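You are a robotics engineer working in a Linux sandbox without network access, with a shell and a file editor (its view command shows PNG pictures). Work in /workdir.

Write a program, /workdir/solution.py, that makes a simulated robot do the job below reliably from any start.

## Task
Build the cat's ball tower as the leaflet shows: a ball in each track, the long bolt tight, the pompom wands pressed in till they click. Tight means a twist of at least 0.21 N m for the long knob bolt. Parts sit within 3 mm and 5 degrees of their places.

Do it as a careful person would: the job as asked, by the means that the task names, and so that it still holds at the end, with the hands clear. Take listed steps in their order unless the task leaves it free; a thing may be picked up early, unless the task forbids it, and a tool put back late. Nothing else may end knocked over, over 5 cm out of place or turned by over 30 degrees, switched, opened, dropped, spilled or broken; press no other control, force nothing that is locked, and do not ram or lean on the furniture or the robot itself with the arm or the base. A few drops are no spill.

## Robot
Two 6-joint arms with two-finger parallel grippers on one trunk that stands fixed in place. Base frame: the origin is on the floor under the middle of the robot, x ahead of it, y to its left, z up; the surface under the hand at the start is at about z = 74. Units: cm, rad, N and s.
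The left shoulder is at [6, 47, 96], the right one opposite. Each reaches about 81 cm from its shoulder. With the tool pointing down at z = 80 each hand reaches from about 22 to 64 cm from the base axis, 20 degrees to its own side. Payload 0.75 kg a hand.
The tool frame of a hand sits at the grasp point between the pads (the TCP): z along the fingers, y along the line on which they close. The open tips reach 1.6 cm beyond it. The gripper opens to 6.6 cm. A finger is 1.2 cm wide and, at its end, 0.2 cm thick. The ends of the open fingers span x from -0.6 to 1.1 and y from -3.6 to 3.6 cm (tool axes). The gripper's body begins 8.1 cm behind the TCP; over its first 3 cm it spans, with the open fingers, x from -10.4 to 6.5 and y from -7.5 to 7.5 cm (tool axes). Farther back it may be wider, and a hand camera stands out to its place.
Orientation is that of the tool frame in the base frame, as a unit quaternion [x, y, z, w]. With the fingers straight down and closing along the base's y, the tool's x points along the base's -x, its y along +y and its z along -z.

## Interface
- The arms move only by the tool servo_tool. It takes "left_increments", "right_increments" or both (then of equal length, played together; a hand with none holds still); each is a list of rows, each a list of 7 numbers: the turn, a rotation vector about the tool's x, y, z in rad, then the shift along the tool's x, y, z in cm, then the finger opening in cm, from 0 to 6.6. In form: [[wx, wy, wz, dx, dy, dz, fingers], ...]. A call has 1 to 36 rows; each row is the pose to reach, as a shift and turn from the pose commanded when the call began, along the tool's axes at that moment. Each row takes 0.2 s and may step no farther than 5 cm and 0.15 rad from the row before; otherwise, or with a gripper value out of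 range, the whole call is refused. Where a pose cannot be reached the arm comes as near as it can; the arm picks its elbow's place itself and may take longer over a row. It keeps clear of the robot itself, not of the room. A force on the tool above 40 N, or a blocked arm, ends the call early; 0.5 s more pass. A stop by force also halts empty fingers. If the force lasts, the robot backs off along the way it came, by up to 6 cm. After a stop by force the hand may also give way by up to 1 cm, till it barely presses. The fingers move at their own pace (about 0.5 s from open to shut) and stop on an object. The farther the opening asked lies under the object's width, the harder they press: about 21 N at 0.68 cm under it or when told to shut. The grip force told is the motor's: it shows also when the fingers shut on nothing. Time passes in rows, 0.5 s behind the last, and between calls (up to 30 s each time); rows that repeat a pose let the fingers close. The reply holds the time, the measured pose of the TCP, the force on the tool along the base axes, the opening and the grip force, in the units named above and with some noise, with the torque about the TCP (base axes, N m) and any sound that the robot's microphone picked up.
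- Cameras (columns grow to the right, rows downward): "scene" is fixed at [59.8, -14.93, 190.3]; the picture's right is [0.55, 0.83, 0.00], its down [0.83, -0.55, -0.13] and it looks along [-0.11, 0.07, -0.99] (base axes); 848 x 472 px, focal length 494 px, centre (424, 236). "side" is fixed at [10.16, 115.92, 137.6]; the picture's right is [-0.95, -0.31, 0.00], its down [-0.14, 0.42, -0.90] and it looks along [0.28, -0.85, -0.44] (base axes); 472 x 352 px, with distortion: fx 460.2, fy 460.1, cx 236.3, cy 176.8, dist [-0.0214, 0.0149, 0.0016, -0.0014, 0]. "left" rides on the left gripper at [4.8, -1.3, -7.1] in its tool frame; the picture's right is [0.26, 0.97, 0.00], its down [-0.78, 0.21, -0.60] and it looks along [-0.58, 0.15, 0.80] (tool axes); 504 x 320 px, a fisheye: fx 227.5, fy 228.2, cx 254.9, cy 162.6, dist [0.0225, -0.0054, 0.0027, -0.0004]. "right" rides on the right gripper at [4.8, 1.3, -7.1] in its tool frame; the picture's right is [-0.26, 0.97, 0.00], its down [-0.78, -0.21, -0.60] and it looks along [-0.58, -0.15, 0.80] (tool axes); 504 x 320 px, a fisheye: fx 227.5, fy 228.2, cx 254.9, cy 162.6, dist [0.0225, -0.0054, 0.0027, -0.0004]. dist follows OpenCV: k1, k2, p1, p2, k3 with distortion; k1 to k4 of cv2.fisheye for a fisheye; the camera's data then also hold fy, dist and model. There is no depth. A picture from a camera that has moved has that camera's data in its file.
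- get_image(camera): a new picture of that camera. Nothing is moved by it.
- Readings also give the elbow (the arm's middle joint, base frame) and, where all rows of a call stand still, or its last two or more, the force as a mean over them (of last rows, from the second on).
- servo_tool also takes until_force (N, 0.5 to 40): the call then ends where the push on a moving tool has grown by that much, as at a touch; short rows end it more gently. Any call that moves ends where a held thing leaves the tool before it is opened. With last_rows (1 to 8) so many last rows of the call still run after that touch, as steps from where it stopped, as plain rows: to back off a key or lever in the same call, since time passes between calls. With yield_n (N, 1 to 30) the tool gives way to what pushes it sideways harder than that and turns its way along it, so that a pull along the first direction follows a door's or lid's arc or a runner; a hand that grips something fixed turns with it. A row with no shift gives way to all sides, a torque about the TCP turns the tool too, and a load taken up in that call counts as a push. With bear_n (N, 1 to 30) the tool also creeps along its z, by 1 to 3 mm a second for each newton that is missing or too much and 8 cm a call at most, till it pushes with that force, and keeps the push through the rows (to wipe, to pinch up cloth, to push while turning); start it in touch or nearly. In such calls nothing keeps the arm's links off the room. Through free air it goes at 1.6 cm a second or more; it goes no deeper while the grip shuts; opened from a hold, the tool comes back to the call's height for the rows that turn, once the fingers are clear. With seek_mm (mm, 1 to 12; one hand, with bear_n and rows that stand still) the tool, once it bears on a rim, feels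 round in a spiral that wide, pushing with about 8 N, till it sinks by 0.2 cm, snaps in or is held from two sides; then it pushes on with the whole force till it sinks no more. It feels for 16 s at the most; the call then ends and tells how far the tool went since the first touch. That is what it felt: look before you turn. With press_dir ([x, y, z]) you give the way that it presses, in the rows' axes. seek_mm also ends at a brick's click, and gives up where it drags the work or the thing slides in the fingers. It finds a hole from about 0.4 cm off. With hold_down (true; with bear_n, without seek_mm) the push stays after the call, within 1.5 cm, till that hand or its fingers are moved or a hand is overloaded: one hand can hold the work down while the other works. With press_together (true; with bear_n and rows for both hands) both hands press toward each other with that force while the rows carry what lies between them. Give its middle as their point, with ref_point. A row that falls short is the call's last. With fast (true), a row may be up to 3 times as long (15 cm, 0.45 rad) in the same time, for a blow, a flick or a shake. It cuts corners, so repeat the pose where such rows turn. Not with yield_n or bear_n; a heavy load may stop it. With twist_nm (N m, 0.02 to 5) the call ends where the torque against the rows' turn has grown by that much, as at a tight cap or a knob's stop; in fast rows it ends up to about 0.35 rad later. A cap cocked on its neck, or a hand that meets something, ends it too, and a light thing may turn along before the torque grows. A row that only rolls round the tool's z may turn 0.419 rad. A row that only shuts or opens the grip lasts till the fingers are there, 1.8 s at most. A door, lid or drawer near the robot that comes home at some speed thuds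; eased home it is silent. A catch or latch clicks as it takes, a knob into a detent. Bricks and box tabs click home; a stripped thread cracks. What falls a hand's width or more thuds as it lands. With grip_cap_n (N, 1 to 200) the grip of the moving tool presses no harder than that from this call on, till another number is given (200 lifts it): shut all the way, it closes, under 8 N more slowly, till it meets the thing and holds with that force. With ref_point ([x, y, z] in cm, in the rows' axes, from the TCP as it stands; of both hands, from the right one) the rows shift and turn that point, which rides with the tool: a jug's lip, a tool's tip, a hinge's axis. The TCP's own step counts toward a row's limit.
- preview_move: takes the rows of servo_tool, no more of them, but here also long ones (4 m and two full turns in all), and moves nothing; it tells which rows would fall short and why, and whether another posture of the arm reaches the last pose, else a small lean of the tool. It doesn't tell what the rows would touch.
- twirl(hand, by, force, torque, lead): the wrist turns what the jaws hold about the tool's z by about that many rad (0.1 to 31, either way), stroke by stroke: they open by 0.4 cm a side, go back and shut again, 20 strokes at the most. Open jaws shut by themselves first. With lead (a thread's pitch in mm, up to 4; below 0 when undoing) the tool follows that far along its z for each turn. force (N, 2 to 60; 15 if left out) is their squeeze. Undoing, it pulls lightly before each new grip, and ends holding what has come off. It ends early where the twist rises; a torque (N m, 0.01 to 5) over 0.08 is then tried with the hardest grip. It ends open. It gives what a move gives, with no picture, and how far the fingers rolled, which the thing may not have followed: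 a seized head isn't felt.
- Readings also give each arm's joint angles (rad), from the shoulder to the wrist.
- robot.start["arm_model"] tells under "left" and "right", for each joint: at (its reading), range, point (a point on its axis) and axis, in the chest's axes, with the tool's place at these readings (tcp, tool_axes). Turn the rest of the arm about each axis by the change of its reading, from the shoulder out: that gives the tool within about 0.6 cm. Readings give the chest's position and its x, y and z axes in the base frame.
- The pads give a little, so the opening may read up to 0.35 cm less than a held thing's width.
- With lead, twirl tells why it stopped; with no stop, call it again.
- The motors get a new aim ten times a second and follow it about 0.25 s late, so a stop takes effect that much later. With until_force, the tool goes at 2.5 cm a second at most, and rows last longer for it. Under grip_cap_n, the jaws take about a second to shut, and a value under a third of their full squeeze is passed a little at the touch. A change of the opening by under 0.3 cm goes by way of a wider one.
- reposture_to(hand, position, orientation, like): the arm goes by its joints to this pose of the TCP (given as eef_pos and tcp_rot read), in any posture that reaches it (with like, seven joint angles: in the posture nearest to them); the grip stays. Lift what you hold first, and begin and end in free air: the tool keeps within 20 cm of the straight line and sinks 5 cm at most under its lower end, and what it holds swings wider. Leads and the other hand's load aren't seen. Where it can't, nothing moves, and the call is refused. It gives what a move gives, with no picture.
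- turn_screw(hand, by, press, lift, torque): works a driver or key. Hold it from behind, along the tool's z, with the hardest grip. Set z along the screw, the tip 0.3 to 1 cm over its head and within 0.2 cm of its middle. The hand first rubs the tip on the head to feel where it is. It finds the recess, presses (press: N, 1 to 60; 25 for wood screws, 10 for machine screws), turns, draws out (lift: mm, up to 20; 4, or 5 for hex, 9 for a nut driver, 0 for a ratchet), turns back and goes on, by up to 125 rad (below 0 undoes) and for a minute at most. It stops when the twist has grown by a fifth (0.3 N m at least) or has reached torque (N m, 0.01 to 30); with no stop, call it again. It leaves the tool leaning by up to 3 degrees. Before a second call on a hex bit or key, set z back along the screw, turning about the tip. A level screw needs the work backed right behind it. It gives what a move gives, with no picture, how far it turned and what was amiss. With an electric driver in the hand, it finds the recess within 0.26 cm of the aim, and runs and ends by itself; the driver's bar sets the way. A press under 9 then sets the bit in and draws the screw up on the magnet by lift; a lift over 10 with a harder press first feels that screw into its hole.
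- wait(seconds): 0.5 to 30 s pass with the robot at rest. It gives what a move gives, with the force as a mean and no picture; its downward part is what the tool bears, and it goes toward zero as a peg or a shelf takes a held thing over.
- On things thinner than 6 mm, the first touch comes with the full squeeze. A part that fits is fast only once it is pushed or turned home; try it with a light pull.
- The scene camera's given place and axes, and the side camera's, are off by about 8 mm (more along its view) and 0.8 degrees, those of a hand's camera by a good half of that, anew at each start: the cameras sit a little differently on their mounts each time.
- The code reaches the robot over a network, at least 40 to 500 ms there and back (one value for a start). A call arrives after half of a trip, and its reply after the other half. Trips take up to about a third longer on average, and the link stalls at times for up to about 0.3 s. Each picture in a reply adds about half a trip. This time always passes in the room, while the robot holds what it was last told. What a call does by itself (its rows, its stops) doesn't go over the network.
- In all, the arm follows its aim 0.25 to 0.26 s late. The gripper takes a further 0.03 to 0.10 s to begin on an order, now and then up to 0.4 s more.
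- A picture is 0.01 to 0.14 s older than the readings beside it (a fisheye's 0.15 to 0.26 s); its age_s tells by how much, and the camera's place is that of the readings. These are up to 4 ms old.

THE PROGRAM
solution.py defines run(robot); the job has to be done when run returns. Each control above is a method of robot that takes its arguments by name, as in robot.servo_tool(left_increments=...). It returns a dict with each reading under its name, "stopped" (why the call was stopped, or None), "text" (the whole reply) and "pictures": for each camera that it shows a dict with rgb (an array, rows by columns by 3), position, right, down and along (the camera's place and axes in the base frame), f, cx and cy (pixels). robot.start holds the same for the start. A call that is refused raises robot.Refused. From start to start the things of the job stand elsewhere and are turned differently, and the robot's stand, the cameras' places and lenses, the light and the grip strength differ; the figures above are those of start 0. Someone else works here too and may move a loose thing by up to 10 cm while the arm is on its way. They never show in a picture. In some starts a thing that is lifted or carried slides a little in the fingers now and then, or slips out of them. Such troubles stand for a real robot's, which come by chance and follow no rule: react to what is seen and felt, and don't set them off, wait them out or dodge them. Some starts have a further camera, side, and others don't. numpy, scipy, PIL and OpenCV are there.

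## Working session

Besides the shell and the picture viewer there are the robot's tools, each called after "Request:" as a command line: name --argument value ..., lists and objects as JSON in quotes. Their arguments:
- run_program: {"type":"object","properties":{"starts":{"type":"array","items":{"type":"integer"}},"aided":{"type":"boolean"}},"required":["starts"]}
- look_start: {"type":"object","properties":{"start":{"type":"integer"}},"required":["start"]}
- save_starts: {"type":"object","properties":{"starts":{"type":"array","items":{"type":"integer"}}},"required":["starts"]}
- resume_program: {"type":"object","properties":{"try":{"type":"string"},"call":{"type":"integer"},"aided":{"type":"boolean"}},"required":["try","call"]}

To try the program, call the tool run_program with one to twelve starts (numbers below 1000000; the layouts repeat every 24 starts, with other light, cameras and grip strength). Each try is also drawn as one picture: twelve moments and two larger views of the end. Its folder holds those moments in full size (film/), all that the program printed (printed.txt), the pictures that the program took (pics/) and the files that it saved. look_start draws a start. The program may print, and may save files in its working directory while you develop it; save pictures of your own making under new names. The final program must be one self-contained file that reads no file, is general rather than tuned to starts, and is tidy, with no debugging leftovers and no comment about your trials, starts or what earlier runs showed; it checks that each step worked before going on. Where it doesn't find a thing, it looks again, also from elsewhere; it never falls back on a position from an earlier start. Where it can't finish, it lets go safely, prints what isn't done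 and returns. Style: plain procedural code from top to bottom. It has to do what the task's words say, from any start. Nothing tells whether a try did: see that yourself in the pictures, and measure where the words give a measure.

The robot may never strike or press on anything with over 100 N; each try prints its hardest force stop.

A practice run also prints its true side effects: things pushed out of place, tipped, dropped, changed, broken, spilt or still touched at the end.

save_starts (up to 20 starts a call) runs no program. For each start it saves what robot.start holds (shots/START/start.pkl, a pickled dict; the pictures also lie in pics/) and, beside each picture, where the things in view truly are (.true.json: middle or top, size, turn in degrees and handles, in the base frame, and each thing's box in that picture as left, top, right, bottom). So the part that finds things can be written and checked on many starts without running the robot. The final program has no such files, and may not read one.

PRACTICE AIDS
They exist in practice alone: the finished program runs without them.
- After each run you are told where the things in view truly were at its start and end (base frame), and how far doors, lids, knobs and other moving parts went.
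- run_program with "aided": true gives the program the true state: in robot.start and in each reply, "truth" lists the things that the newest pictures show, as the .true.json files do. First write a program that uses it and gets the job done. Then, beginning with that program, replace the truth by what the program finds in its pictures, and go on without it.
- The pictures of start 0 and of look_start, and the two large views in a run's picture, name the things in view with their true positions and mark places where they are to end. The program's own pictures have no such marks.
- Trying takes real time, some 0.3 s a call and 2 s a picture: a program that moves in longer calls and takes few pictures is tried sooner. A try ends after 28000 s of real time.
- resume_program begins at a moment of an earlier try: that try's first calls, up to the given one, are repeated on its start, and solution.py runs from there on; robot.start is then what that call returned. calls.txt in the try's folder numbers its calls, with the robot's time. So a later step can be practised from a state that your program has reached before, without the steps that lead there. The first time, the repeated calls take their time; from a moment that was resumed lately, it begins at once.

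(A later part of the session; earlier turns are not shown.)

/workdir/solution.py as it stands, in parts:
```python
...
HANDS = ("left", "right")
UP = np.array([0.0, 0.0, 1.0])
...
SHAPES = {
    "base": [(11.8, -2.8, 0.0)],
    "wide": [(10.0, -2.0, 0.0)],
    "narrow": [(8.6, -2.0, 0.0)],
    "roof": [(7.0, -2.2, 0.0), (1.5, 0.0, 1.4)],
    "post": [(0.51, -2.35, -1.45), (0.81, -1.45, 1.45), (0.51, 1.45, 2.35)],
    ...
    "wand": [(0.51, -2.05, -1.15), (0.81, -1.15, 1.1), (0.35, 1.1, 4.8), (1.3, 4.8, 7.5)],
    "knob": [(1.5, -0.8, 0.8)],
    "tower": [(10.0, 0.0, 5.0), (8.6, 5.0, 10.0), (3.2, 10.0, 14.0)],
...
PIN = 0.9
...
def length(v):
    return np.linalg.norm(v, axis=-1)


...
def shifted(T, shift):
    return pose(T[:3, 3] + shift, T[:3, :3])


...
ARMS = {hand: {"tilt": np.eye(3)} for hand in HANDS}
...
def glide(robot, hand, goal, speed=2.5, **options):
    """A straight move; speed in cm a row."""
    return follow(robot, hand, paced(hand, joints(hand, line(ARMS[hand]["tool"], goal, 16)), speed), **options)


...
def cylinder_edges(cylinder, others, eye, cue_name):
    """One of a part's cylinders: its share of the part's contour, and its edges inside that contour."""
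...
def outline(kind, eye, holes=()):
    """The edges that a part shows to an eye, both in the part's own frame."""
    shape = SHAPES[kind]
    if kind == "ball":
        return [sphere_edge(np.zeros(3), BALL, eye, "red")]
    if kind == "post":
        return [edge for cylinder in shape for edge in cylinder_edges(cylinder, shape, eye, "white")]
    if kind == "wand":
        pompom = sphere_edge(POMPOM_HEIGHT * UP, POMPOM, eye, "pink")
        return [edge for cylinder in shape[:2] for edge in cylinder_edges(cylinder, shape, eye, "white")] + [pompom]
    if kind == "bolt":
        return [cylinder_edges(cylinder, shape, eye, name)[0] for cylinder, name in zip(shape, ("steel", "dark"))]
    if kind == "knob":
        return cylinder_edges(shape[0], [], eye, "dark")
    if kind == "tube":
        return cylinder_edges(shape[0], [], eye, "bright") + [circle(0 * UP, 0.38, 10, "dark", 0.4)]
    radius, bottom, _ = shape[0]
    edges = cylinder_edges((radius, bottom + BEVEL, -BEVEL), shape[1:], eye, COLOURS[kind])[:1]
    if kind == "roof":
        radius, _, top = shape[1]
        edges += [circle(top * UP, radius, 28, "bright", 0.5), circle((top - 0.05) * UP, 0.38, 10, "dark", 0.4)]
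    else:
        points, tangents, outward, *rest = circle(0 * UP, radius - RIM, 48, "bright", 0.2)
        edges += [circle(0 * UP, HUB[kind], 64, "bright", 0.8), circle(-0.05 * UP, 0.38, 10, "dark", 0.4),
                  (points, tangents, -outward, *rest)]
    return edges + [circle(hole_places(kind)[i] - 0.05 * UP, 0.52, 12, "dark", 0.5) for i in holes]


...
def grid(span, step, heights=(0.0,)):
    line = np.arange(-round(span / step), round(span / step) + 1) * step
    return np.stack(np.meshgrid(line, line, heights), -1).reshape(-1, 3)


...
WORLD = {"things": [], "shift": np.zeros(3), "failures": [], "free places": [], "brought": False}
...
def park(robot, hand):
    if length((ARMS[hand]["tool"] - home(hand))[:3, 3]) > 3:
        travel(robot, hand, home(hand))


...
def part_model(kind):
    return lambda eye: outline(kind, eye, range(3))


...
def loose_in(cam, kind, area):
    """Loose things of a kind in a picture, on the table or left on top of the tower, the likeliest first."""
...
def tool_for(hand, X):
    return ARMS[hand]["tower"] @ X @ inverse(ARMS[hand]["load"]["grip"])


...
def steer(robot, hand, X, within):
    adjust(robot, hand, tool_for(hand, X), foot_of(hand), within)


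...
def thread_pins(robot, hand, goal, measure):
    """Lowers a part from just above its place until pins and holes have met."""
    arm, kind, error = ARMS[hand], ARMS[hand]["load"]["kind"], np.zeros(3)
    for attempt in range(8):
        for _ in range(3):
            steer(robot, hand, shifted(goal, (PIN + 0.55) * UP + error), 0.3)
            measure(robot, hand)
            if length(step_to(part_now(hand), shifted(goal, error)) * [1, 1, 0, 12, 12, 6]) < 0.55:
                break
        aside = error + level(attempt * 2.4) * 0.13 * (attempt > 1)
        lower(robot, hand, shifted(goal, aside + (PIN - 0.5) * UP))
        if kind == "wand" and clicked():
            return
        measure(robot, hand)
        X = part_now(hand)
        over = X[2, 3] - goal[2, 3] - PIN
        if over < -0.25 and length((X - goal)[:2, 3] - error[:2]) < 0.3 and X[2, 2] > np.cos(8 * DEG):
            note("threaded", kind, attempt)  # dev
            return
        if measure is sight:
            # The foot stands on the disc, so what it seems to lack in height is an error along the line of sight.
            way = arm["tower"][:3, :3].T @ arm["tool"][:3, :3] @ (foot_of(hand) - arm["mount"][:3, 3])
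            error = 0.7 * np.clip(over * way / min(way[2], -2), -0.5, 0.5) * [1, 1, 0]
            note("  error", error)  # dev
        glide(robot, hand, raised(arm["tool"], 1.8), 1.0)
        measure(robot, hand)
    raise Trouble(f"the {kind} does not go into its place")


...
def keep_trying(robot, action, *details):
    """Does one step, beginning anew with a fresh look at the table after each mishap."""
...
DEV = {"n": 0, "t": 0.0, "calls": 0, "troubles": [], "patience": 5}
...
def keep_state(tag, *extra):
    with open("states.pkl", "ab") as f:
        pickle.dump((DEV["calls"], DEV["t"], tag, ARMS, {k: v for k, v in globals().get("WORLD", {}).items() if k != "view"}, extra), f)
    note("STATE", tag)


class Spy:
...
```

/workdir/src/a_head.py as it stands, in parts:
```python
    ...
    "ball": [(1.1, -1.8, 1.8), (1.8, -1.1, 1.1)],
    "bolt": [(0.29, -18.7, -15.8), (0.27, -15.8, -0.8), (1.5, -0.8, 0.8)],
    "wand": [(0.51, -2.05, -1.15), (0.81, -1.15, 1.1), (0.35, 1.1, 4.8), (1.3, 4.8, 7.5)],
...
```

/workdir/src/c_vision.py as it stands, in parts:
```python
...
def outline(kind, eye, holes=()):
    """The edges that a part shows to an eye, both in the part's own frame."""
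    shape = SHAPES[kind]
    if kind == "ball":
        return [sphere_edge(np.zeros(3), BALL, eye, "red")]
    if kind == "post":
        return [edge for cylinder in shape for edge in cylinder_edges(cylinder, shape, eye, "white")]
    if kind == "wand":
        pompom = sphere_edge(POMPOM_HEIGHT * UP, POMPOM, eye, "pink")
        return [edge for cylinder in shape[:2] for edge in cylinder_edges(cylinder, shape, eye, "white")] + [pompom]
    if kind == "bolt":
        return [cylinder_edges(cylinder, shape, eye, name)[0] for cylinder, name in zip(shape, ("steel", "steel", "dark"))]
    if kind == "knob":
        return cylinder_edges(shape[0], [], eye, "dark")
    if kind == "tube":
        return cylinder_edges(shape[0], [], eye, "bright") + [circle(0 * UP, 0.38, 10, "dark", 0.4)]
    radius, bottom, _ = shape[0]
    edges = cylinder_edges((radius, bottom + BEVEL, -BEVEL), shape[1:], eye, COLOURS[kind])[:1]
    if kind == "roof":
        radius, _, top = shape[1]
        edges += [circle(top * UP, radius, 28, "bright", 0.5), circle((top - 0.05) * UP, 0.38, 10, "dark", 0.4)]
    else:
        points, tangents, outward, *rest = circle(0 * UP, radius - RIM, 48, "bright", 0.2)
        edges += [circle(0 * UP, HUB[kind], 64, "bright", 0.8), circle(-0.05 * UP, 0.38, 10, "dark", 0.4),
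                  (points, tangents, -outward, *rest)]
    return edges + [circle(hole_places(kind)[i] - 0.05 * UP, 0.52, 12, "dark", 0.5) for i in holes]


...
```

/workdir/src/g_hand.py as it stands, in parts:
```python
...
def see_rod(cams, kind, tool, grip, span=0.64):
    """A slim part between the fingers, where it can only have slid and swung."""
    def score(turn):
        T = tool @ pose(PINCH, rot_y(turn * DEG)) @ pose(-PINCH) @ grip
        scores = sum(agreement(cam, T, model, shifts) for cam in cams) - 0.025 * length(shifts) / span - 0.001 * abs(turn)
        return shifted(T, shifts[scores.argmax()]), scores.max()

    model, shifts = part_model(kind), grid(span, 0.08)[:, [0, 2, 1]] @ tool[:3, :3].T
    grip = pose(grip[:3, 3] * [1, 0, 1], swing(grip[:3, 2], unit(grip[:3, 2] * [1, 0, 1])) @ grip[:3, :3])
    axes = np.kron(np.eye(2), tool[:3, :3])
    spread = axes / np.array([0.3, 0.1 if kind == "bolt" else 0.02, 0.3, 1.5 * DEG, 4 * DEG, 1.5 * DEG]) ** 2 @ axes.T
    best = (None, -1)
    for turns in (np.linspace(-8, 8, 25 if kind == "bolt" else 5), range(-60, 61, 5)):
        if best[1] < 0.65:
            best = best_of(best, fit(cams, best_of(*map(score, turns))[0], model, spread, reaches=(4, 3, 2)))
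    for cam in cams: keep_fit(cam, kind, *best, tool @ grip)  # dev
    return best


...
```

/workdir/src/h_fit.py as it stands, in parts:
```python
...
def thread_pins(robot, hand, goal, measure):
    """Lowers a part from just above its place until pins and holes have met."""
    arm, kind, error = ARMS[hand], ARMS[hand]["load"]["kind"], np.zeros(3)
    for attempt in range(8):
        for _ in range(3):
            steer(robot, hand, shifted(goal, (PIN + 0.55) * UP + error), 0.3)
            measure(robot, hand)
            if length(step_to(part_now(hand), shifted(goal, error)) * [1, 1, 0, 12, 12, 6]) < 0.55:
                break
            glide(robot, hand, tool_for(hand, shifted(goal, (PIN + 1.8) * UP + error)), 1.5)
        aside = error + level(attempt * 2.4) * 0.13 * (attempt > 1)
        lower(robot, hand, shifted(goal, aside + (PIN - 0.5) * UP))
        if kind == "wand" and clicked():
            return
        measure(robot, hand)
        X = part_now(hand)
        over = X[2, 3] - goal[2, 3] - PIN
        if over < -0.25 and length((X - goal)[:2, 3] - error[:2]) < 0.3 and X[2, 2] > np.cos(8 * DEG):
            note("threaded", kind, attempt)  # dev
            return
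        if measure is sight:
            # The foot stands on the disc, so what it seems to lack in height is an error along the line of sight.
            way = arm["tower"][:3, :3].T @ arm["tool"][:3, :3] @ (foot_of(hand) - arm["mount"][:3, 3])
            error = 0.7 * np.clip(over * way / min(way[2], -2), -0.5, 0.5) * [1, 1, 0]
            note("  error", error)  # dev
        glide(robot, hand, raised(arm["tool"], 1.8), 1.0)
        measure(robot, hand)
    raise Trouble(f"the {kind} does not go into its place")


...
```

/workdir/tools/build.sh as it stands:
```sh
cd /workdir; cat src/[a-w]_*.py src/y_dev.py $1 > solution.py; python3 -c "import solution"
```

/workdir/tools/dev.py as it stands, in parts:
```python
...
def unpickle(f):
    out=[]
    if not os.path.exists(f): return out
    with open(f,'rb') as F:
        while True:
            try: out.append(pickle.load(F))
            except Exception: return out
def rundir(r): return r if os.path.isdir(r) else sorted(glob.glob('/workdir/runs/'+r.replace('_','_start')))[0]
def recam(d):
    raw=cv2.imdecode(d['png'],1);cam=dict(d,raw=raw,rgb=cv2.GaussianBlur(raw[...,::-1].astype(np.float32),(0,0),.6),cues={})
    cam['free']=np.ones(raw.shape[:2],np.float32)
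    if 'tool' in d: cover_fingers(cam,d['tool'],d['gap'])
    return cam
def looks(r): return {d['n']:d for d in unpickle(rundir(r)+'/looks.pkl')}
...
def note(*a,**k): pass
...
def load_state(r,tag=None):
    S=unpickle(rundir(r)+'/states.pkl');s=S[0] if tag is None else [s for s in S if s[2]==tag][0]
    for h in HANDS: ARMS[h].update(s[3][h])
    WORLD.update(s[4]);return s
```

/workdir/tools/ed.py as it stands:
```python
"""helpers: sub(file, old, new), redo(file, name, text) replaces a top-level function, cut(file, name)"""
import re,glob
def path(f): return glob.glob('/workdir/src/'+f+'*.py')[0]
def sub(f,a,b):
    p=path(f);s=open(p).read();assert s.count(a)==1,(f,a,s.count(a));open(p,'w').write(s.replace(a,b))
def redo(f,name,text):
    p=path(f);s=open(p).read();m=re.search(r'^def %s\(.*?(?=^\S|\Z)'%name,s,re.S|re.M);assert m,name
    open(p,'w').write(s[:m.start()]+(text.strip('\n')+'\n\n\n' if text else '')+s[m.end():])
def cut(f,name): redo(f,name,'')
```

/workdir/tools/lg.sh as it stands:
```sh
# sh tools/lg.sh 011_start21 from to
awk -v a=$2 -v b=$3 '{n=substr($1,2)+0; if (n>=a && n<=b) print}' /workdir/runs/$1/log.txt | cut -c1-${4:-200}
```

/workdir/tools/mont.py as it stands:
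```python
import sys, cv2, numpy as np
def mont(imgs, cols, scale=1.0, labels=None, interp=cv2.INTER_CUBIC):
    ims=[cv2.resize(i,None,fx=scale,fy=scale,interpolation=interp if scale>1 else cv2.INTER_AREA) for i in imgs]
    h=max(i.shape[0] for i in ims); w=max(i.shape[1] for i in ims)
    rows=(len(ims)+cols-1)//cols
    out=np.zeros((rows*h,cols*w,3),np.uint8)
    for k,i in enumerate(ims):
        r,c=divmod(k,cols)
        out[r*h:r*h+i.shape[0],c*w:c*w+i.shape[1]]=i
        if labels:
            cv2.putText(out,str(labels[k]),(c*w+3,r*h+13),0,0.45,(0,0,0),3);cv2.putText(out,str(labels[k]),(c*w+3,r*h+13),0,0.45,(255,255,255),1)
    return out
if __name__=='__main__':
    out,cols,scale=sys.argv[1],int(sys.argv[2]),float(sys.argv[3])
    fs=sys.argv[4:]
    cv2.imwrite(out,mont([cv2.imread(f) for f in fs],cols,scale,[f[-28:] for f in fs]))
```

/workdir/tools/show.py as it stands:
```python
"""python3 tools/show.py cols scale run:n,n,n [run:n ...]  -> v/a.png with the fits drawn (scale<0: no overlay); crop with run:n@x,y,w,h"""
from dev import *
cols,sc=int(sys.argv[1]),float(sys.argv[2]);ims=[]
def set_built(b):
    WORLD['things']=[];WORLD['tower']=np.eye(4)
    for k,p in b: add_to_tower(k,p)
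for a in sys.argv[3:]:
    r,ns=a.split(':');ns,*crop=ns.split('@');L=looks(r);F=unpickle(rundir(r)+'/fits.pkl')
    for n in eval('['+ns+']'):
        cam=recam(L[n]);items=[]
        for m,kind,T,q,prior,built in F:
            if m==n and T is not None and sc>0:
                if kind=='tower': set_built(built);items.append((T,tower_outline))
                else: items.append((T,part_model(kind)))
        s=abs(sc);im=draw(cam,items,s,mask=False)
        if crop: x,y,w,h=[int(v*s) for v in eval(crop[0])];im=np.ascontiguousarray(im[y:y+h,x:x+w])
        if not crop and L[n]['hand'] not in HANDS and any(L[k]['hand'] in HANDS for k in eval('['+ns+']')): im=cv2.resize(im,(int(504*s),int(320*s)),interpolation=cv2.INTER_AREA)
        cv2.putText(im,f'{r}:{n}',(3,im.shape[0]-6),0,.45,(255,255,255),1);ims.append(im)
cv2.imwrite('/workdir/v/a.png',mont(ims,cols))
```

```bash
cd /workdir; python3 - <<'E'
import sys; sys.path.insert(0,'tools')
from ed import *
sub('a','"bolt": [(0.29, -18.7, -15.8), (0.27, -15.8, -0.8),','"bolt": [(0.27, -18.7, -0.8),')
sub('a','''    "knob": [''','''    "thread": [(0.29, -18.7, -15.8)],
    "knob": [''')
sub('c','''zip(shape, ("steel", "steel", "dark"))]
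''','''zip(shape, ("steel", "dark"))]
    if kind == "thread":
        return cylinder_edges(shape[0], SHAPES["bolt"], eye, "steel")[:1] + outline("bolt", eye)
''')
sub('g','model, shifts = part_model(kind), grid(span, 0.08)','model, shifts = part_model("thread" if kind == "bolt" else kind), grid(span, 0.08)')
sub('h','''        for _ in range(3):
            steer(robot, hand, shifted(goal, (PIN + 0.55) * UP + error), 0.3)''','''        for again in range(3):
            if again:
                glide(robot, hand, tool_for(hand, shifted(goal, (PIN + 1.8) * UP + error)), 1.5)
            steer(robot, hand, shifted(goal, (PIN + 0.55) * UP + error), 0.3)''')
sub('h','''                break
            glide(robot, hand, tool_for(hand, shifted(goal, (PIN + 1.8) * UP + error)), 1.5)
''','''                break
''')
E
cat > tools/t.py <<'E'
from dev import *
for s in (24,25,26,31,34,37,40,43,44,47):
    st=load_state(f'012_{s}',15)
    for h in HANDS: ARMS[h]['eye']={k:v for k,v in ARMS[h]['eye'].items() if k not in('rgb','cues')}
    pickle.dump((st[0],st[1],15,ARMS,WORLD),open(f'/workdir/runs/012_start{s}/state15.pkl','wb'))
    d=[d for d in looks(f'012_{s}').values() if d['hand']=='scene' and d['call']>st[0]][0];cam=recam(d);o=[]
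    for r in (.3,.27):
        SHAPES['bolt'][0]=(r,-18.7,-.8);o.append([round(t['score'],2) for t in loose_in(cam,'bolt',WORLD['area'])[:2]])
    print(s,st[0],np.array(o).ravel())
E
OMP_NUM_THREADS=1 python3 tools/t.py
cat > tools/resume.py <<'E'
"""python3 tools/resume.py tag run... : builds a solution.py that goes on from the logged state with that tag"""
import sys,base64,zlib; sys.path.insert(0,'/workdir/tools')
from dev import *
out=[]
for a in sys.argv[1:]:
    r,tag=a.split(':');tag=int(tag) if tag.isdigit() else tag
    f=rundir(r)+f'/state{tag}.pkl'
    s=pickle.load(open(f,'rb')) if os.path.exists(f) else [s for s in unpickle(rundir(r)+'/states.pkl') if s[2]==tag][0]
    for h in HANDS: s[3][h]['eye']={k:v for k,v in s[3][h]['eye'].items() if k not in('rgb','cues')}
    out.append(s[:5]);print(r,'call',s[0])
open('/tmp/xr.py','w').write('STATES=%r\n'%base64.b64encode(zlib.compress(pickle.dumps(out)))+open('/workdir/src/x7.py').read())
os.system('sh /workdir/tools/build.sh /tmp/xr.py')
E
cat > src/x7.py <<'E'
import base64,zlib
def run(robot):
    robot=Spy(robot);DEV['truth']=robot.truth
    S=pickle.loads(zlib.decompress(base64.b64decode(STATES)))
    s=min(S,key=lambda s:sum(length(s[3][h]['tool'][:3,3]-robot.start.get(h+'_eef_pos',0)) for h in HANDS))
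    for h in HANDS: ARMS[h].update(s[3][h])
    WORLD.update(s[4]);DEV['calls']=s[0];first=s[2];note('resume',s[0],list(robot.start)[:30])
    DEV.update(cap=(200,14)[s[0]//2%2],push=4,twist=.3,strokes=40);note('key',DEV['cap'],DEV['push'])
    try:
        for i,(kind,place) in enumerate(WORLD['steps']):
            if i>=(16 if first=='tighten' else first): keep_state(i);keep_trying(robot,fit_part,kind,place)
            if kind=='bolt' and (first=='tighten' or first<16): keep_state('tighten');keep_trying(robot,tighten_bolt,place)
        for h in HANDS: park(robot,h)
    except Exception as e: note(traceback.format_exc());print(repr(e)[:100])
    keep_state('end');print('done',i,len(DEV['troubles']))
DEV["patience"]=4
E
python3 tools/resume.py 012_24:15 012_25:15 012_26:15 012_31:15 012_34:15 012_37:15 012_40:15 012_43:15 012_44:15 012_47:15; ls -la solution.py; tail -25 tools/fake.py
```

```text
24 746 [0.71 0.52 0.7  0.52]
25 754 [0.78 0.41 0.78 0.42]
26 685 [0.91 0.51 0.91 0.5 ]
31 508 [0.92 0.38 0.92 0.35]
34 705 [0.67 0.48 0.67 0.48]
37 682 [0.68 0.35 0.67 0.35]
40 869 [0.89 0.69 0.89 0.7 ]
43 593 [0.68 0.33 0.69 0.35]
44 596 [0.94 0.34 0.94 0.34]
47 712 [0.8  0.42 0.79 0.4 ]
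012_24 call 746
012_25 call 754
012_26 call 685
012_31 call 508
012_34 call 705
012_37 call 682
012_40 call 869
012_43 call 593
012_44 call 596
012_47 call 712
-rw-r--r-- 1 agent agent 249921 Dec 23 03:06 solution.py
                        if P[2,3]<floor and P[2,3]<z0: s.q[h]=q0+(s.q[h]-q0)*np.clip((z0-floor)/(z0-P[2,3]),0,1)
                T=s.tool(h);held=s.hold[h]
                if held and r[6]>s.gap[h]:
                    s.hold[h]=None;t=held[0]
                    if t['kind']=='wand': pass
                    if t['kind']=='bolt' and t['T'][2,2]>.95 and not any(s.hold.values()): s.drops=getattr(s,'drops',0)+1;t['T']=pose(s.b+(18. if s.drops>1 else 28.7)*UP)
                    held=None
                if held:
                    if held[2]:
                        s.turned+=abs(rotvec(T@held[1]@inverse(held[0]['T']))[2])
                    held[0]['T']=T@held[1]
                    if held[2] and s.turned>12 and 'twist_nm' in k: stopped='twist';break
                    if held[0]['kind']=='wand' and 'until_force' in k: text='a click'
                else:
                    if r[6]<.05:
                        P=np.array([[*apply(T,PINCH),0]]);d,i=min((distance_to(t['kind'],t['T'],P),i) for i,t in enumerate(s.things));t=s.things[i]
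                        if d<.35:
                            knob=t['kind']=='bolt' and length(P[0,:3]-t['T'][:3,3])<1.5
                            s.hold[h]=(t,inverse(T)@t['T'],knob);s.gap[h]=(3 if knob else WIDTHS[t['kind']])-.12;continue
                    s.gap[h]=r[6]
        s.t+=.8;return s.reply(stopped,text)
if __name__=='__main__':
    n=int(sys.argv[1]);f=Fake(n);d=f'/tmp/fake/{n}';os.makedirs(d,exist_ok=True);os.system(f'rm -f {d}/*')
    spec=importlib.util.spec_from_file_location('sol',sys.argv[2] if len(sys.argv)>2 else '/workdir/solution.py');S=importlib.util.module_from_spec(spec);spec.loader.exec_module(S)
    os.chdir(d);t0=time.process_time();S.run(f);print(n,'sim %.0fs pics %d calls %d cpu %.0fs'%(f.t,f.pics,f.calls,time.process_time()-t0))
```

Request:
resume_program --try "012_start44" --call 596 --aided true

```text
start 44: the program ran to its end; ended at 1536 s after 349 calls; force stops 0; side effects: tower bolt is still touched; tower bolt does not stay where it was left; picture: runs/013_start44/film.png
truly, at the start (base frame, cm): ball tower base middle [52.5, -1.0, 75.4], turned -90.0 degrees; wide ball track middle [56.5, 32.8, 75.9], turned -90.0 degrees; narrow ball track middle [58.0, -36.3, 75.9], turned -90.0 degrees; tower roof middle [37.2, -24.3, 76.7], turned 109.0 degrees; tower post middle [33.0, 48.4, 76.4], turned 153.0 degrees; tower post middle [37.4, -1.0, 76.4], turned 22.0 degrees; tower post middle [42.1, 9.6, 74.8], turned 4.0 degrees; tower post middle [36.7, 9.2, 76.4], turned 39.0 degrees; tower post middle [31.5, 37.4, 75.0], turned -74.0 degrees; tower post middle [36.9, 14.6, 77.3], turned 76.0 degrees; tower post middle [35.5, 3.6, 76.4], turned 174.0 degrees; tower post middle [32.1, 26.6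, 76.4], turned -93.0 degrees; tower post middle [32.4, 10.7, 76.4], turned 77.0 degrees; cat ball middle [67.1, 18.0, 76.7], turned -110.0 degrees; cat ball middle [56.0, 17.3, 76.9], turned 90.0 degrees; cat ball middle [36.5, -8.3, 75.8], turned 163.0 degrees
truly, at the end (base frame, cm): ball tower base middle [52.5, -1.0, 75.4], turned -90.0 degrees; wide ball track middle [52.5, -1.0, 80.8], turned -90.0 degrees; narrow ball track middle [52.5, -1.0, 85.8], turned -90.0 degrees; tower roof middle [52.5, -1.0, 91.6], turned 30.0 degrees; tower post middle [54.9, -1.0, 88.3], turned -154.0 degrees; tower post middle [51.3, -3.1, 78.3], turned 50.0 degrees; tower post middle [51.3, -3.1, 88.3], turned -164.0 degrees; tower post middle [54.9, -1.0, 78.3], turned -5.0 degrees; tower post middle [51.3, 1.1, 83.3], turned 127.0 degrees; tower post middle [54.9, -1.0, 83.3], turned -167.0 degrees; tower post middle [51.3, -3.1, 83.3], turned -140.0 degrees; tower post middle [51.3, 1.1, 78.3], turned 65.0 degrees; cat ball middle [49.4, 4.4, 87.1], turned -128.0 degrees; cat ball middle [48.7, 5.5, 82.1], turned 64.0 degrees; cat ball middle [48.0, -9.0, 77.1], turned 171.0 degrees; long knob bolt middle [52.7, -0.9, 99.9], turned 32.0 degrees
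Trouble('the tower is not where it was')
done 15 5
```

```bash
cd /workdir; sh tools/lg.sh 013_start44 596 760 170 | grep -v -E "trim|tilt" | head -130
```

```text
[596 0s] resume 596 ['stopped', 'text', 'time_s', 'left_eef_pos', 'left_tcp_rot', 'left_contact_force', 'left_wrist_torque', 'left_finger_gap', 'left_grasp_force', 'left_
[596 0s] key 200 4
[596 0s] STATE 15
[599 998s] look 1 scene
[599 998s]   fit tower q 0.92 [52.64 -0.85 76.2 ] axis [0.   0.01 1.  ] 
[599 998s] survey {'base': [], 'wide': [], 'narrow': [], 'roof': [], 'ball': [], 'wand': [93, 90, 87], 'bolt': [93], 'post': []} 0
[599 998s] pick bolt right [ 45.79 -31.63  76.03] 3.46 lean 58.0 z -14.3 lying
[601 1005s] look 2 right
[601 1005s]   fit bolt q 0.78 [ 45.73 -31.92  76.98] axis [0.   1.   0.09] [-0.06 -0.54  0.95  2.13  0.   -0.32]
[601 1005s]   fit bolt q 0.78 [ 45.73 -31.92  76.98] axis [0.   1.   0.09] [-0.06 -0.29  0.95  2.13  0.   -0.32]
[603 1008s] look 3 right
[603 1008s]   fit bolt q 0.77 [ 45.65 -32.    76.91] axis [-0.    0.99  0.11] [-0.08 -0.08 -0.07  0.96 -0.    0.27]
[605 1011s] look 4 right
[605 1011s]   fit bolt q 0.73 [ 45.65 -32.1   76.61] axis [-0.    0.99  0.11] [-0.   -0.1  -0.29  0.19  0.   -0.05]
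[607 1014s] touch 0.6 [ 0.1  -0.07  0.03] [1.8 1.3 2.3]
[608 1015s] touch 0.9 [0.22 0.02 0.09] [-5.6 -0.9  3.4]
[609 1016s] touch 1.2 [-0.09 -0.05 -0.04] [-3.2 -0.6  3.7]
[610 1017s] touch 1.5 [-0.13 -0.05 -0.1 ] [-1.3  1.1  4.2]
[611 1019s] touch 1.8 [-0.14 -0.01 -0.19] [1.8 1.5 6.6]
[612 1020s] touch 2.1 [-0.16 -0.09 -0.41] [-1.8  1.9 11.2]
[615 1024s] gap bolt 0.25
[617 1026s] look 5 right
[617 1026s] placing 2.45
[617 1026s] route right 119 0.69
[619 1033s] look 6 right
[619 1033s]   fit tower q 0.71 [52.24  0.12 77.22] axis [-0. -0.  1.] [-0.33  1.26  0.42  0.01 -0.02  0.  ]
[619 1033s]    part bolt foot [ 0.53 -1.4  21.4 ] axis [-0.74 -0.35] yaw -50.55 F [-3.1 -5.2  0.8]
[621 1041s] view [-3.63 24.38 32.8 ]
[622 1041s] look 7 left
[622 1041s]   fit tower q 0.92 [52.52 -0.36 76.65] axis [ 0.02 -0.01  1.  ] [-0.06  0.78 -0.15  0.48  1.05  1.11]
[623 1041s] look 8 right
[623 1041s]   fit tower q 0.89 [52.26  0.16 77.12] axis [-0.   -0.01  1.  ] [ 0.03  0.05 -0.1   0.75 -0.04 -2.3 ]
[623 1041s]    part bolt foot [ 0.15  0.17 19.25] axis [-0.56  0.53] yaw -48.12 F [-4.6 -7.1 -0.8]
[624 1041s] look 9 left
[624 1041s]   fit tower q 0.92 [53.08 -0.62 76.84] axis [ 0. -0.  1.] [ 0.02 -0.03  0.    0.    0.    0.07]
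[624 1041s]   fit bolt q 0.48 [ 52.76   0.33 115.94] axis [0.1  0.03 1.  ] [ 0.53  0.15  0.88 -1.13  5.98 -0.06]
[624 1041s]   fit bolt q 0.48 [ 52.76   0.33 115.94] axis [0.1  0.03 1.  ] [ 0.53  0.15  0.88 -1.13  5.98 -0.06]
[624 1041s]   grip [ -1.16   0.03 -15.14] [-0.9   0.   -0.44]
[624 1041s]    part bolt foot [-1.26 -0.1  20.22] axis [5.4  1.87] yaw -48.19 F [-4.6 -7.1 -0.8]
[626 1050s] look 10 right
[626 1050s]   fit tower q 0.87 [52.24 -0.1  77.02] axis [-0.01 -0.01  1.  ] [ 0.    0.06 -0.1   0.6  -0.52  2.  ]
[626 1050s]    part bolt foot [ 0.25  0.06 17.43] axis [0.42 0.45] yaw -52.11 F [0.8 0.8 3.7]
[627 1050s] look 11 left
[627 1050s]   fit tower q 0.9 [53.07 -0.59 76.84] axis [0. 0. 1.] [ 0.01  0.   -0.   -0.    0.   -0.15]
[627 1050s]   fit bolt q 0.64 [ 52.1   -0.24 113.14] axis [-0.01  0.    1.  ] [-0.34 -0.07 -0.01  0.32 -0.98  0.01]
[627 1050s]   fit bolt q 0.64 [ 52.1   -0.24 113.14] axis [-0.01  0.    1.  ] [-0.34 -0.07 -0.01  0.32 -0.98  0.01]
[627 1050s]   grip [ -1.24   0.02 -15.16] [-0.89 -0.   -0.45]
[627 1050s]    part bolt foot [ 0.23  0.07 17.42] axis [-0.55  0.04] yaw -52.11 F [0.8 0.8 3.7]
[636 1061s] lower 2.4/13.2 0.9/10.8 0.2/10.1 1.3/8.0 0.4/6.8 0.6/5.7 1.1/4.4 0.6/2.2 0.1/1.8 0.5/-0.1
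[637 1061s] look 12 right
[637 1061s]   fit tower q 0.87 [52.01 -0.31 77.02] axis [0. 0. 1.] [-0.04  0.02  0.   -0.03  0.11 -0.36]
[637 1061s]    part bolt foot [-0.   -0.07 16.09] axis [0.45 1.52] yaw -50.5 F [0.4 2.7 3.4]
[638 1061s] look 13 left
[638 1061s]   fit tower q 0.89 [53.06 -0.56 76.84] axis [ 0. -0.  1.] [ 0.    0.03 -0.    0.    0.    0.33]
[638 1061s]   fit bolt q 0.59 [ 52.22   0.14 111.74] axis [0.01 0.03 1.  ] [ 0.03 -0.01 -0.06  0.16  0.14 -0.01]
[638 1061s]   fit bolt q 0.59 [ 52.22   0.14 111.74] axis [0.01 0.03 1.  ] [ 0.03 -0.01 -0.06  0.16  0.14 -0.01]
[638 1061s]   grip [ -1.24   0.03 -15.09] [-0.89 -0.   -0.45]
[638 1061s]    part bolt foot [-0.01 -0.06 16.02] axis [0.56 1.54] yaw -50.51 F [0.4 2.7 3.4]
[640 1065s] look 14 right
[640 1065s]   fit tower q 0.81 [52.13 -0.31 77.04] axis [-0. -0.  1.] [ 0.08 -0.01  0.02  0.05 -0.28  0.34]
[640 1065s]    part bolt foot [ 0.05 -0.14 18.06] axis [0.82 1.77] yaw -51.15 F [ 0.3  0.7 -6.2]
[641 1065s] look 15 left
[641 1065s]   fit tower q 0.91 [53.07 -0.58 76.84] axis [ 0. -0.  1.] [ 0.01  0.01 -0.    0.    0.   -0.08]
[641 1065s]   fit bolt q 0.66 [ 52.26   0.07 113.91] axis [0.01 0.03 1.  ] [-0.07 -0.05  0.11  0.31 -0.14 -0.  ]
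[641 1065s]   fit bolt q 0.66 [ 52.26   0.07 113.91] axis [0.01 0.03 1.  ] [-0.07 -0.05  0.11  0.31 -0.14 -0.  ]
[641 1065s]   grip [ -1.27   0.04 -15.2 ] [-0.89 -0.01 -0.45]
[641 1065s]    part bolt foot [ 0.03 -0.13 18.17] axis [0.66 1.64] yaw -51.14 F [ 0.3  0.7 -6.2]
[643 1069s] look 16 right
[643 1069s]   fit tower q 0.86 [51.98 -0.36 77.  ] axis [0. 0. 1.] [-0.04 -0.02 -0.04 -0.01  0.23 -0.41]
[643 1069s]    part bolt foot [ 0.07 -0.07 17.44] axis [-0.3  -0.16] yaw -49.84 F [ 8.1 13.7 -2.4]
[644 1069s] look 17 left
[644 1069s]   fit tower q 0.91 [53.05 -0.56 76.84] axis [ 0. -0.  1.] [-0.01  0.04  0.    0.    0.   -0.1 ]
[644 1069s]   fit bolt q 0.46 [ 52.15  -0.47 113.03] axis [-0. -0.  1.] [ 0.12 -0.03 -0.11  0.26  0.07  0.  ]
[644 1069s]   fit bolt q 0.46 [ 52.15  -0.47 113.03] axis [-0. -0.  1.] [ 0.12 -0.03 -0.11  0.26  0.07  0.  ]
[644 1069s]   grip [ -1.17   0.02 -15.1 ] [-0.89 -0.   -0.45]
[644 1069s]    part bolt foot [ 0.18 -0.07 17.33] axis [-0.28 -0.14] yaw -49.84 F [ 8.1 13.7 -2.4]
[662 1090s] lower 1.9/12.3 0.6/11.3 0.3/11.2 0.1/10.8 0.5/10.5 0.9/10.3 1.4/8.8 1.4/9.1 1.5/7.5 0.4/8.1 0.5/7.3 0.2/7.8 0.3/8.8 0.5/7.4 1.0/6.9 0.8/6.4 1.4/5.5 0.5/5.2
[663 1090s] look 18 right
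[663 1090s]   fit tower q 0.88 [51.93 -0.33 76.99] axis [ 0. -0.  1.] [-0.14  0.03 -0.01  0.02  0.23  0.23]
[663 1090s]    part bolt foot [ 0.05 -0.05 16.64] axis [ 0.37 -2.19] yaw -48.9 F [ 4.4  8.5 -1.6]
[664 1090s] look 19 left
[664 1090s]   fit tower q 0.91 [53.04 -0.57 76.84] axis [ 0. -0.  1.] [-0.02  0.02  0.    0.    0.   -0.1 ]
[664 1090s]   fit bolt q 0.66 [ 52.18  -1.04 112.25] axis [ 0.02 -0.04  1.  ] [ 0.    0.01 -0.07  0.12  0.56  0.02]
[664 1090s]   fit bolt q 0.66 [ 52.18  -1.04 112.25] axis [ 0.02 -0.04  1.  ] [ 0.    0.01 -0.07  0.12  0.56  0.02]
[664 1090s]   grip [ -1.3    0.07 -15.01] [-0.9  -0.   -0.44]
[664 1090s]    part bolt foot [-0.12 -0.04 16.57] axis [ 0.89 -2.05] yaw -48.88 F [ 4.4  8.5 -1.6]
[666 1094s] look 20 right
[666 1094s]   fit tower q 0.77 [52.11 -0.38 76.98] axis [-0.  0.  1.] [ 0.09 -0.05 -0.01 -0.09 -0.26  0.17]
[666 1094s]    part bolt foot [-0.2  -0.11 18.28] axis [ 1.16 -2.25] yaw -49.04 F [ 0.7  0.4 -6.5]
[667 1094s] look 21 left
[667 1094s]   fit tower q 0.93 [53.04 -0.58 76.84] axis [ 0. -0.  1.] [-0.02  0.01  0.    0.    0.   -0.01]
[667 1094s]   fit bolt q 0.52 [ 52.11  -1.3  114.09] axis [ 0.01 -0.05  1.  ] [-0.08 -0.11  0.14  0.59 -0.3  -0.02]
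[667 1094s]   fit bolt q 0.52 [ 52.11  -1.3  114.09] axis [ 0.01 -0.05  1.  ] [-0.08 -0.11  0.14  0.59 -0.3  -0.02]
[667 1094s]   grip [ -1.29   0.05 -15.17] [-0.89 -0.01 -0.45]
[667 1094s]    part bolt foot [-0.16 -0.1  18.43] axis [ 0.81 -2.61] yaw -49.05 F [ 0.7  0.4 -6.5]
[669 1097s] look 22 right
[669 1097s]   fit tower q 0.86 [51.97 -0.3  77.  ] axis [ 0. -0.  1.] [-0.03  0.05  0.02  0.13  0.13  0.09]
[669 1097s]    part bolt foot [ 0.09 -0.02 17.1 ] axis [-0.13  0.26] yaw -49.71 F [-4.9 -8.5  0.3]
[670 1097s] look 23 left
[670 1097s]   fit tower q 0.91 [53.03 -0.57 76.84] axis [ 0. -0.  1.] [-0.03  0.02 -0.    0.    0.    0.09]
[670 1097s]   fit bolt q 0.49 [ 52.14  -0.23 112.75] axis [-0.    0.01  1.  ] [ 0.08 -0.03 -0.05  0.33  0.12 -0.  ]
[670 1097s]   fit bolt q 0.49 [ 52.14  -0.23 112.75] axis [-0.    0.01  1.  ] [ 0.08 -0.03 -0.05  0.33  0.12 -0.  ]
[670 1097s]   grip [ -1.23   0.05 -15.11] [-0.89 -0.01 -0.45]
[670 1097s]    part bolt foot [ 0.15 -0.03 17.05] axis [-0.1   0.45] yaw -49.71 F [-4.9 -8.5  0.3]
[679 1109s] lower 1.7/9.5 1.2/8.6 1.0/8.8 0.3/7.8 0.2/7.4 2.3/5.3 1.4/4.9 1.5/4.7 0.3/2.3 0.2/0.3
[680 1109s] look 24 right
[680 1109s]   fit tower q 0.82 [52.04 -0.34 77.02] axis [-0.  0.  1.] [ 0.02  0.01  0.02 -0.12 -0.07 -0.2 ]
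[680 1109s]    part bolt foot [ 0.01 -0.15 16.11] axis [0.29 0.74] yaw -50.58 F [1.7 3.1 2.3]
[681 1109s] look 25 left
[681 1109s]   fit tower q 0.92 [53.05 -0.58 76.84] axis [ 0. -0.  1.] [-0.01  0.02  0.    0.    0.    0.11]
[681 1109s]   fit bolt q 0.55 [ 52.1   -0.17 111.76] axis [0.01 0.02 1.  ] [-0.   -0.01 -0.07  0.22  0.11 -0.  ]
[681 1109s]   fit bolt q 0.55 [ 52.1   -0.17 111.76] axis [0.01 0.02 1.  ] [-0.   -0.01 -0.07  0.22  0.11 -0.  ]
[681 1109s]   grip [ -1.26   0.05 -15.04] [-0.89 -0.   -0.45]
[681 1109s]    part bolt foot [-0.02 -0.15 16.04] axis [0.34 0.86] yaw -50.58 F [1.7 3.1 2.3]
[681 1109s] threaded bolt 2
[690 1120s] lower 0.0/19.0 0.5/17.6 0.6/13.1 0.6/10.1 0.5/8.4 0.9/7.6 1.1/6.6 0.9/4.3 0.1/2.0 0.4/-1.3
[691 1120s] look 26 right
[691 1120s]   fit tower q 0.86 [52.04 -0.32 77.01] axis [-0. -0.  1.] [ 0.03 -0.03 -0.02  0.01 -0.15 -0.23]
[691 1120s]    part bolt foot [-0.04 -0.16 14.03] axis [1.61 1.32] yaw -50.44 F [-0.9 -2.1  1.8]
[692 1120s] look 27 left
[692 1120s]   fit tower q 0.92 [53.04 -0.58 76.84] axis [ 0. -0.  1.] [-0.03  0.01  0.    0.    0.    0.11]
[692 1120s]   fit bolt q 0.1 [ 52.4   -0.07 109.74] axis [0.04 0.03 1.  ] [-0.08 -0.02  0.02  0.06  0.63 -0.02]
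[692 1120s]   fit bolt q 0.1 [ 52.4   -0.07 109.74] axis [0.04 0.03 1.  ] [-0.08 -0.02  0.02  0.06  0.63 -0.02]
[692 1120s] TROUBLE the bolt is not to be seen over the tower
[696 1134s] look 28 scene
[696 1134s]   fit tower q 0.92 [52.6  -1.   76.22] axis [0.   0.01 1.  ] 
[696 1134s] survey {'base': [], 'wide': [], 'narrow': [], 'roof': [], 'ball': [], 'wand': [93, 90, 88], 'bolt': [58], 'post': []} 0
[696 1134s] placing 2.39
[698 1143s] look 29 right
[698 1143s]   fit tower q 0.7 [52.68 -0.65 76.91] axis [-0. -0.  1.] [ 0.08  0.35  0.11  0.   -0.01  0.  ]
```

```bash
cd /workdir; ls -la --time-style=full-iso runs/013_start44/ solution.py | cut -c24-; ls --time-style=full-iso -l runs/013_start44/pics | sed -n '2p;$p'; grep -E "TROUBLE|threaded|stuck|!!|STATE|gap" runs/013_start44/log.txt | cut -c1-200; python3 tools/show.py 3 1.1 013_44:8,9,13,12,26,27
```

```text
t 249921 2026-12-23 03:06:59.693408117 +0000 solution.py



nt     4096 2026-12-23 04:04:12.570661359 +0000 .
nt     4096 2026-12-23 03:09:02.718521755 +0000 ..
nt    21655 1970-01-01 00:00:00.000000000 +0000 calls.txt
nt     4096 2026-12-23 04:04:12.430661353 +0000 film
nt  1636205 1970-01-01 00:00:00.000000000 +0000 film.png
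nt   344006 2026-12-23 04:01:47.138655225 +0000 fits.pkl
nt    42378 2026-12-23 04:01:47.146090244 +0000 log.txt
nt 29914540 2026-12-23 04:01:46.762655209 +0000 looks.pkl
nt   941930 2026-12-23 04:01:44.778655125 +0000 moves.pkl
nt    12288 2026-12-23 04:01:46.725975024 +0000 pics
nt       51 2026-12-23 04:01:47.146090244 +0000 printed.txt
nt   249921 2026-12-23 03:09:02.722521755 +0000 solution.py
nt  2605753 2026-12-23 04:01:47.144998114 +0000 states.pkl
-rw-r--r-- 1 agent agent    272 1970-01-01 00:00:00.000000000 +0000 1005_right.json
-rw-r--r-- 1 agent agent 246771 1970-01-01 00:00:00.000000000 +0000 992_left.png
[596 0s] resume 596 ['stopped', 'text', 'time_s', 'left_eef_pos', 'left_tcp_rot', 'left_contact_force', 'left_wrist_torque', 'left_finger_gap', 'left_grasp_force', 'left_joint angles', 'left_elbow', '
[596 0s] STATE 15
[615 1024s] gap bolt 0.25
[681 1109s] threaded bolt 2
[692 1120s] TROUBLE the bolt is not to be seen over the tower
[750 1208s] threaded bolt 2
[760 1219s] TROUBLE the bolt is not to be seen over the tower
[781 1274s] gap bolt 0.49
[821 1334s] threaded bolt 1
[834 1349s] TROUBLE the tower is not where it was
[842 1393s] TROUBLE the bolt does not come to sit well in a hand
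[856 1417s] gap bolt 0.49
[932 1521s] threaded bolt 3
[945 1536s] TROUBLE the tower is not where it was
[945 1536s] STATE end
```

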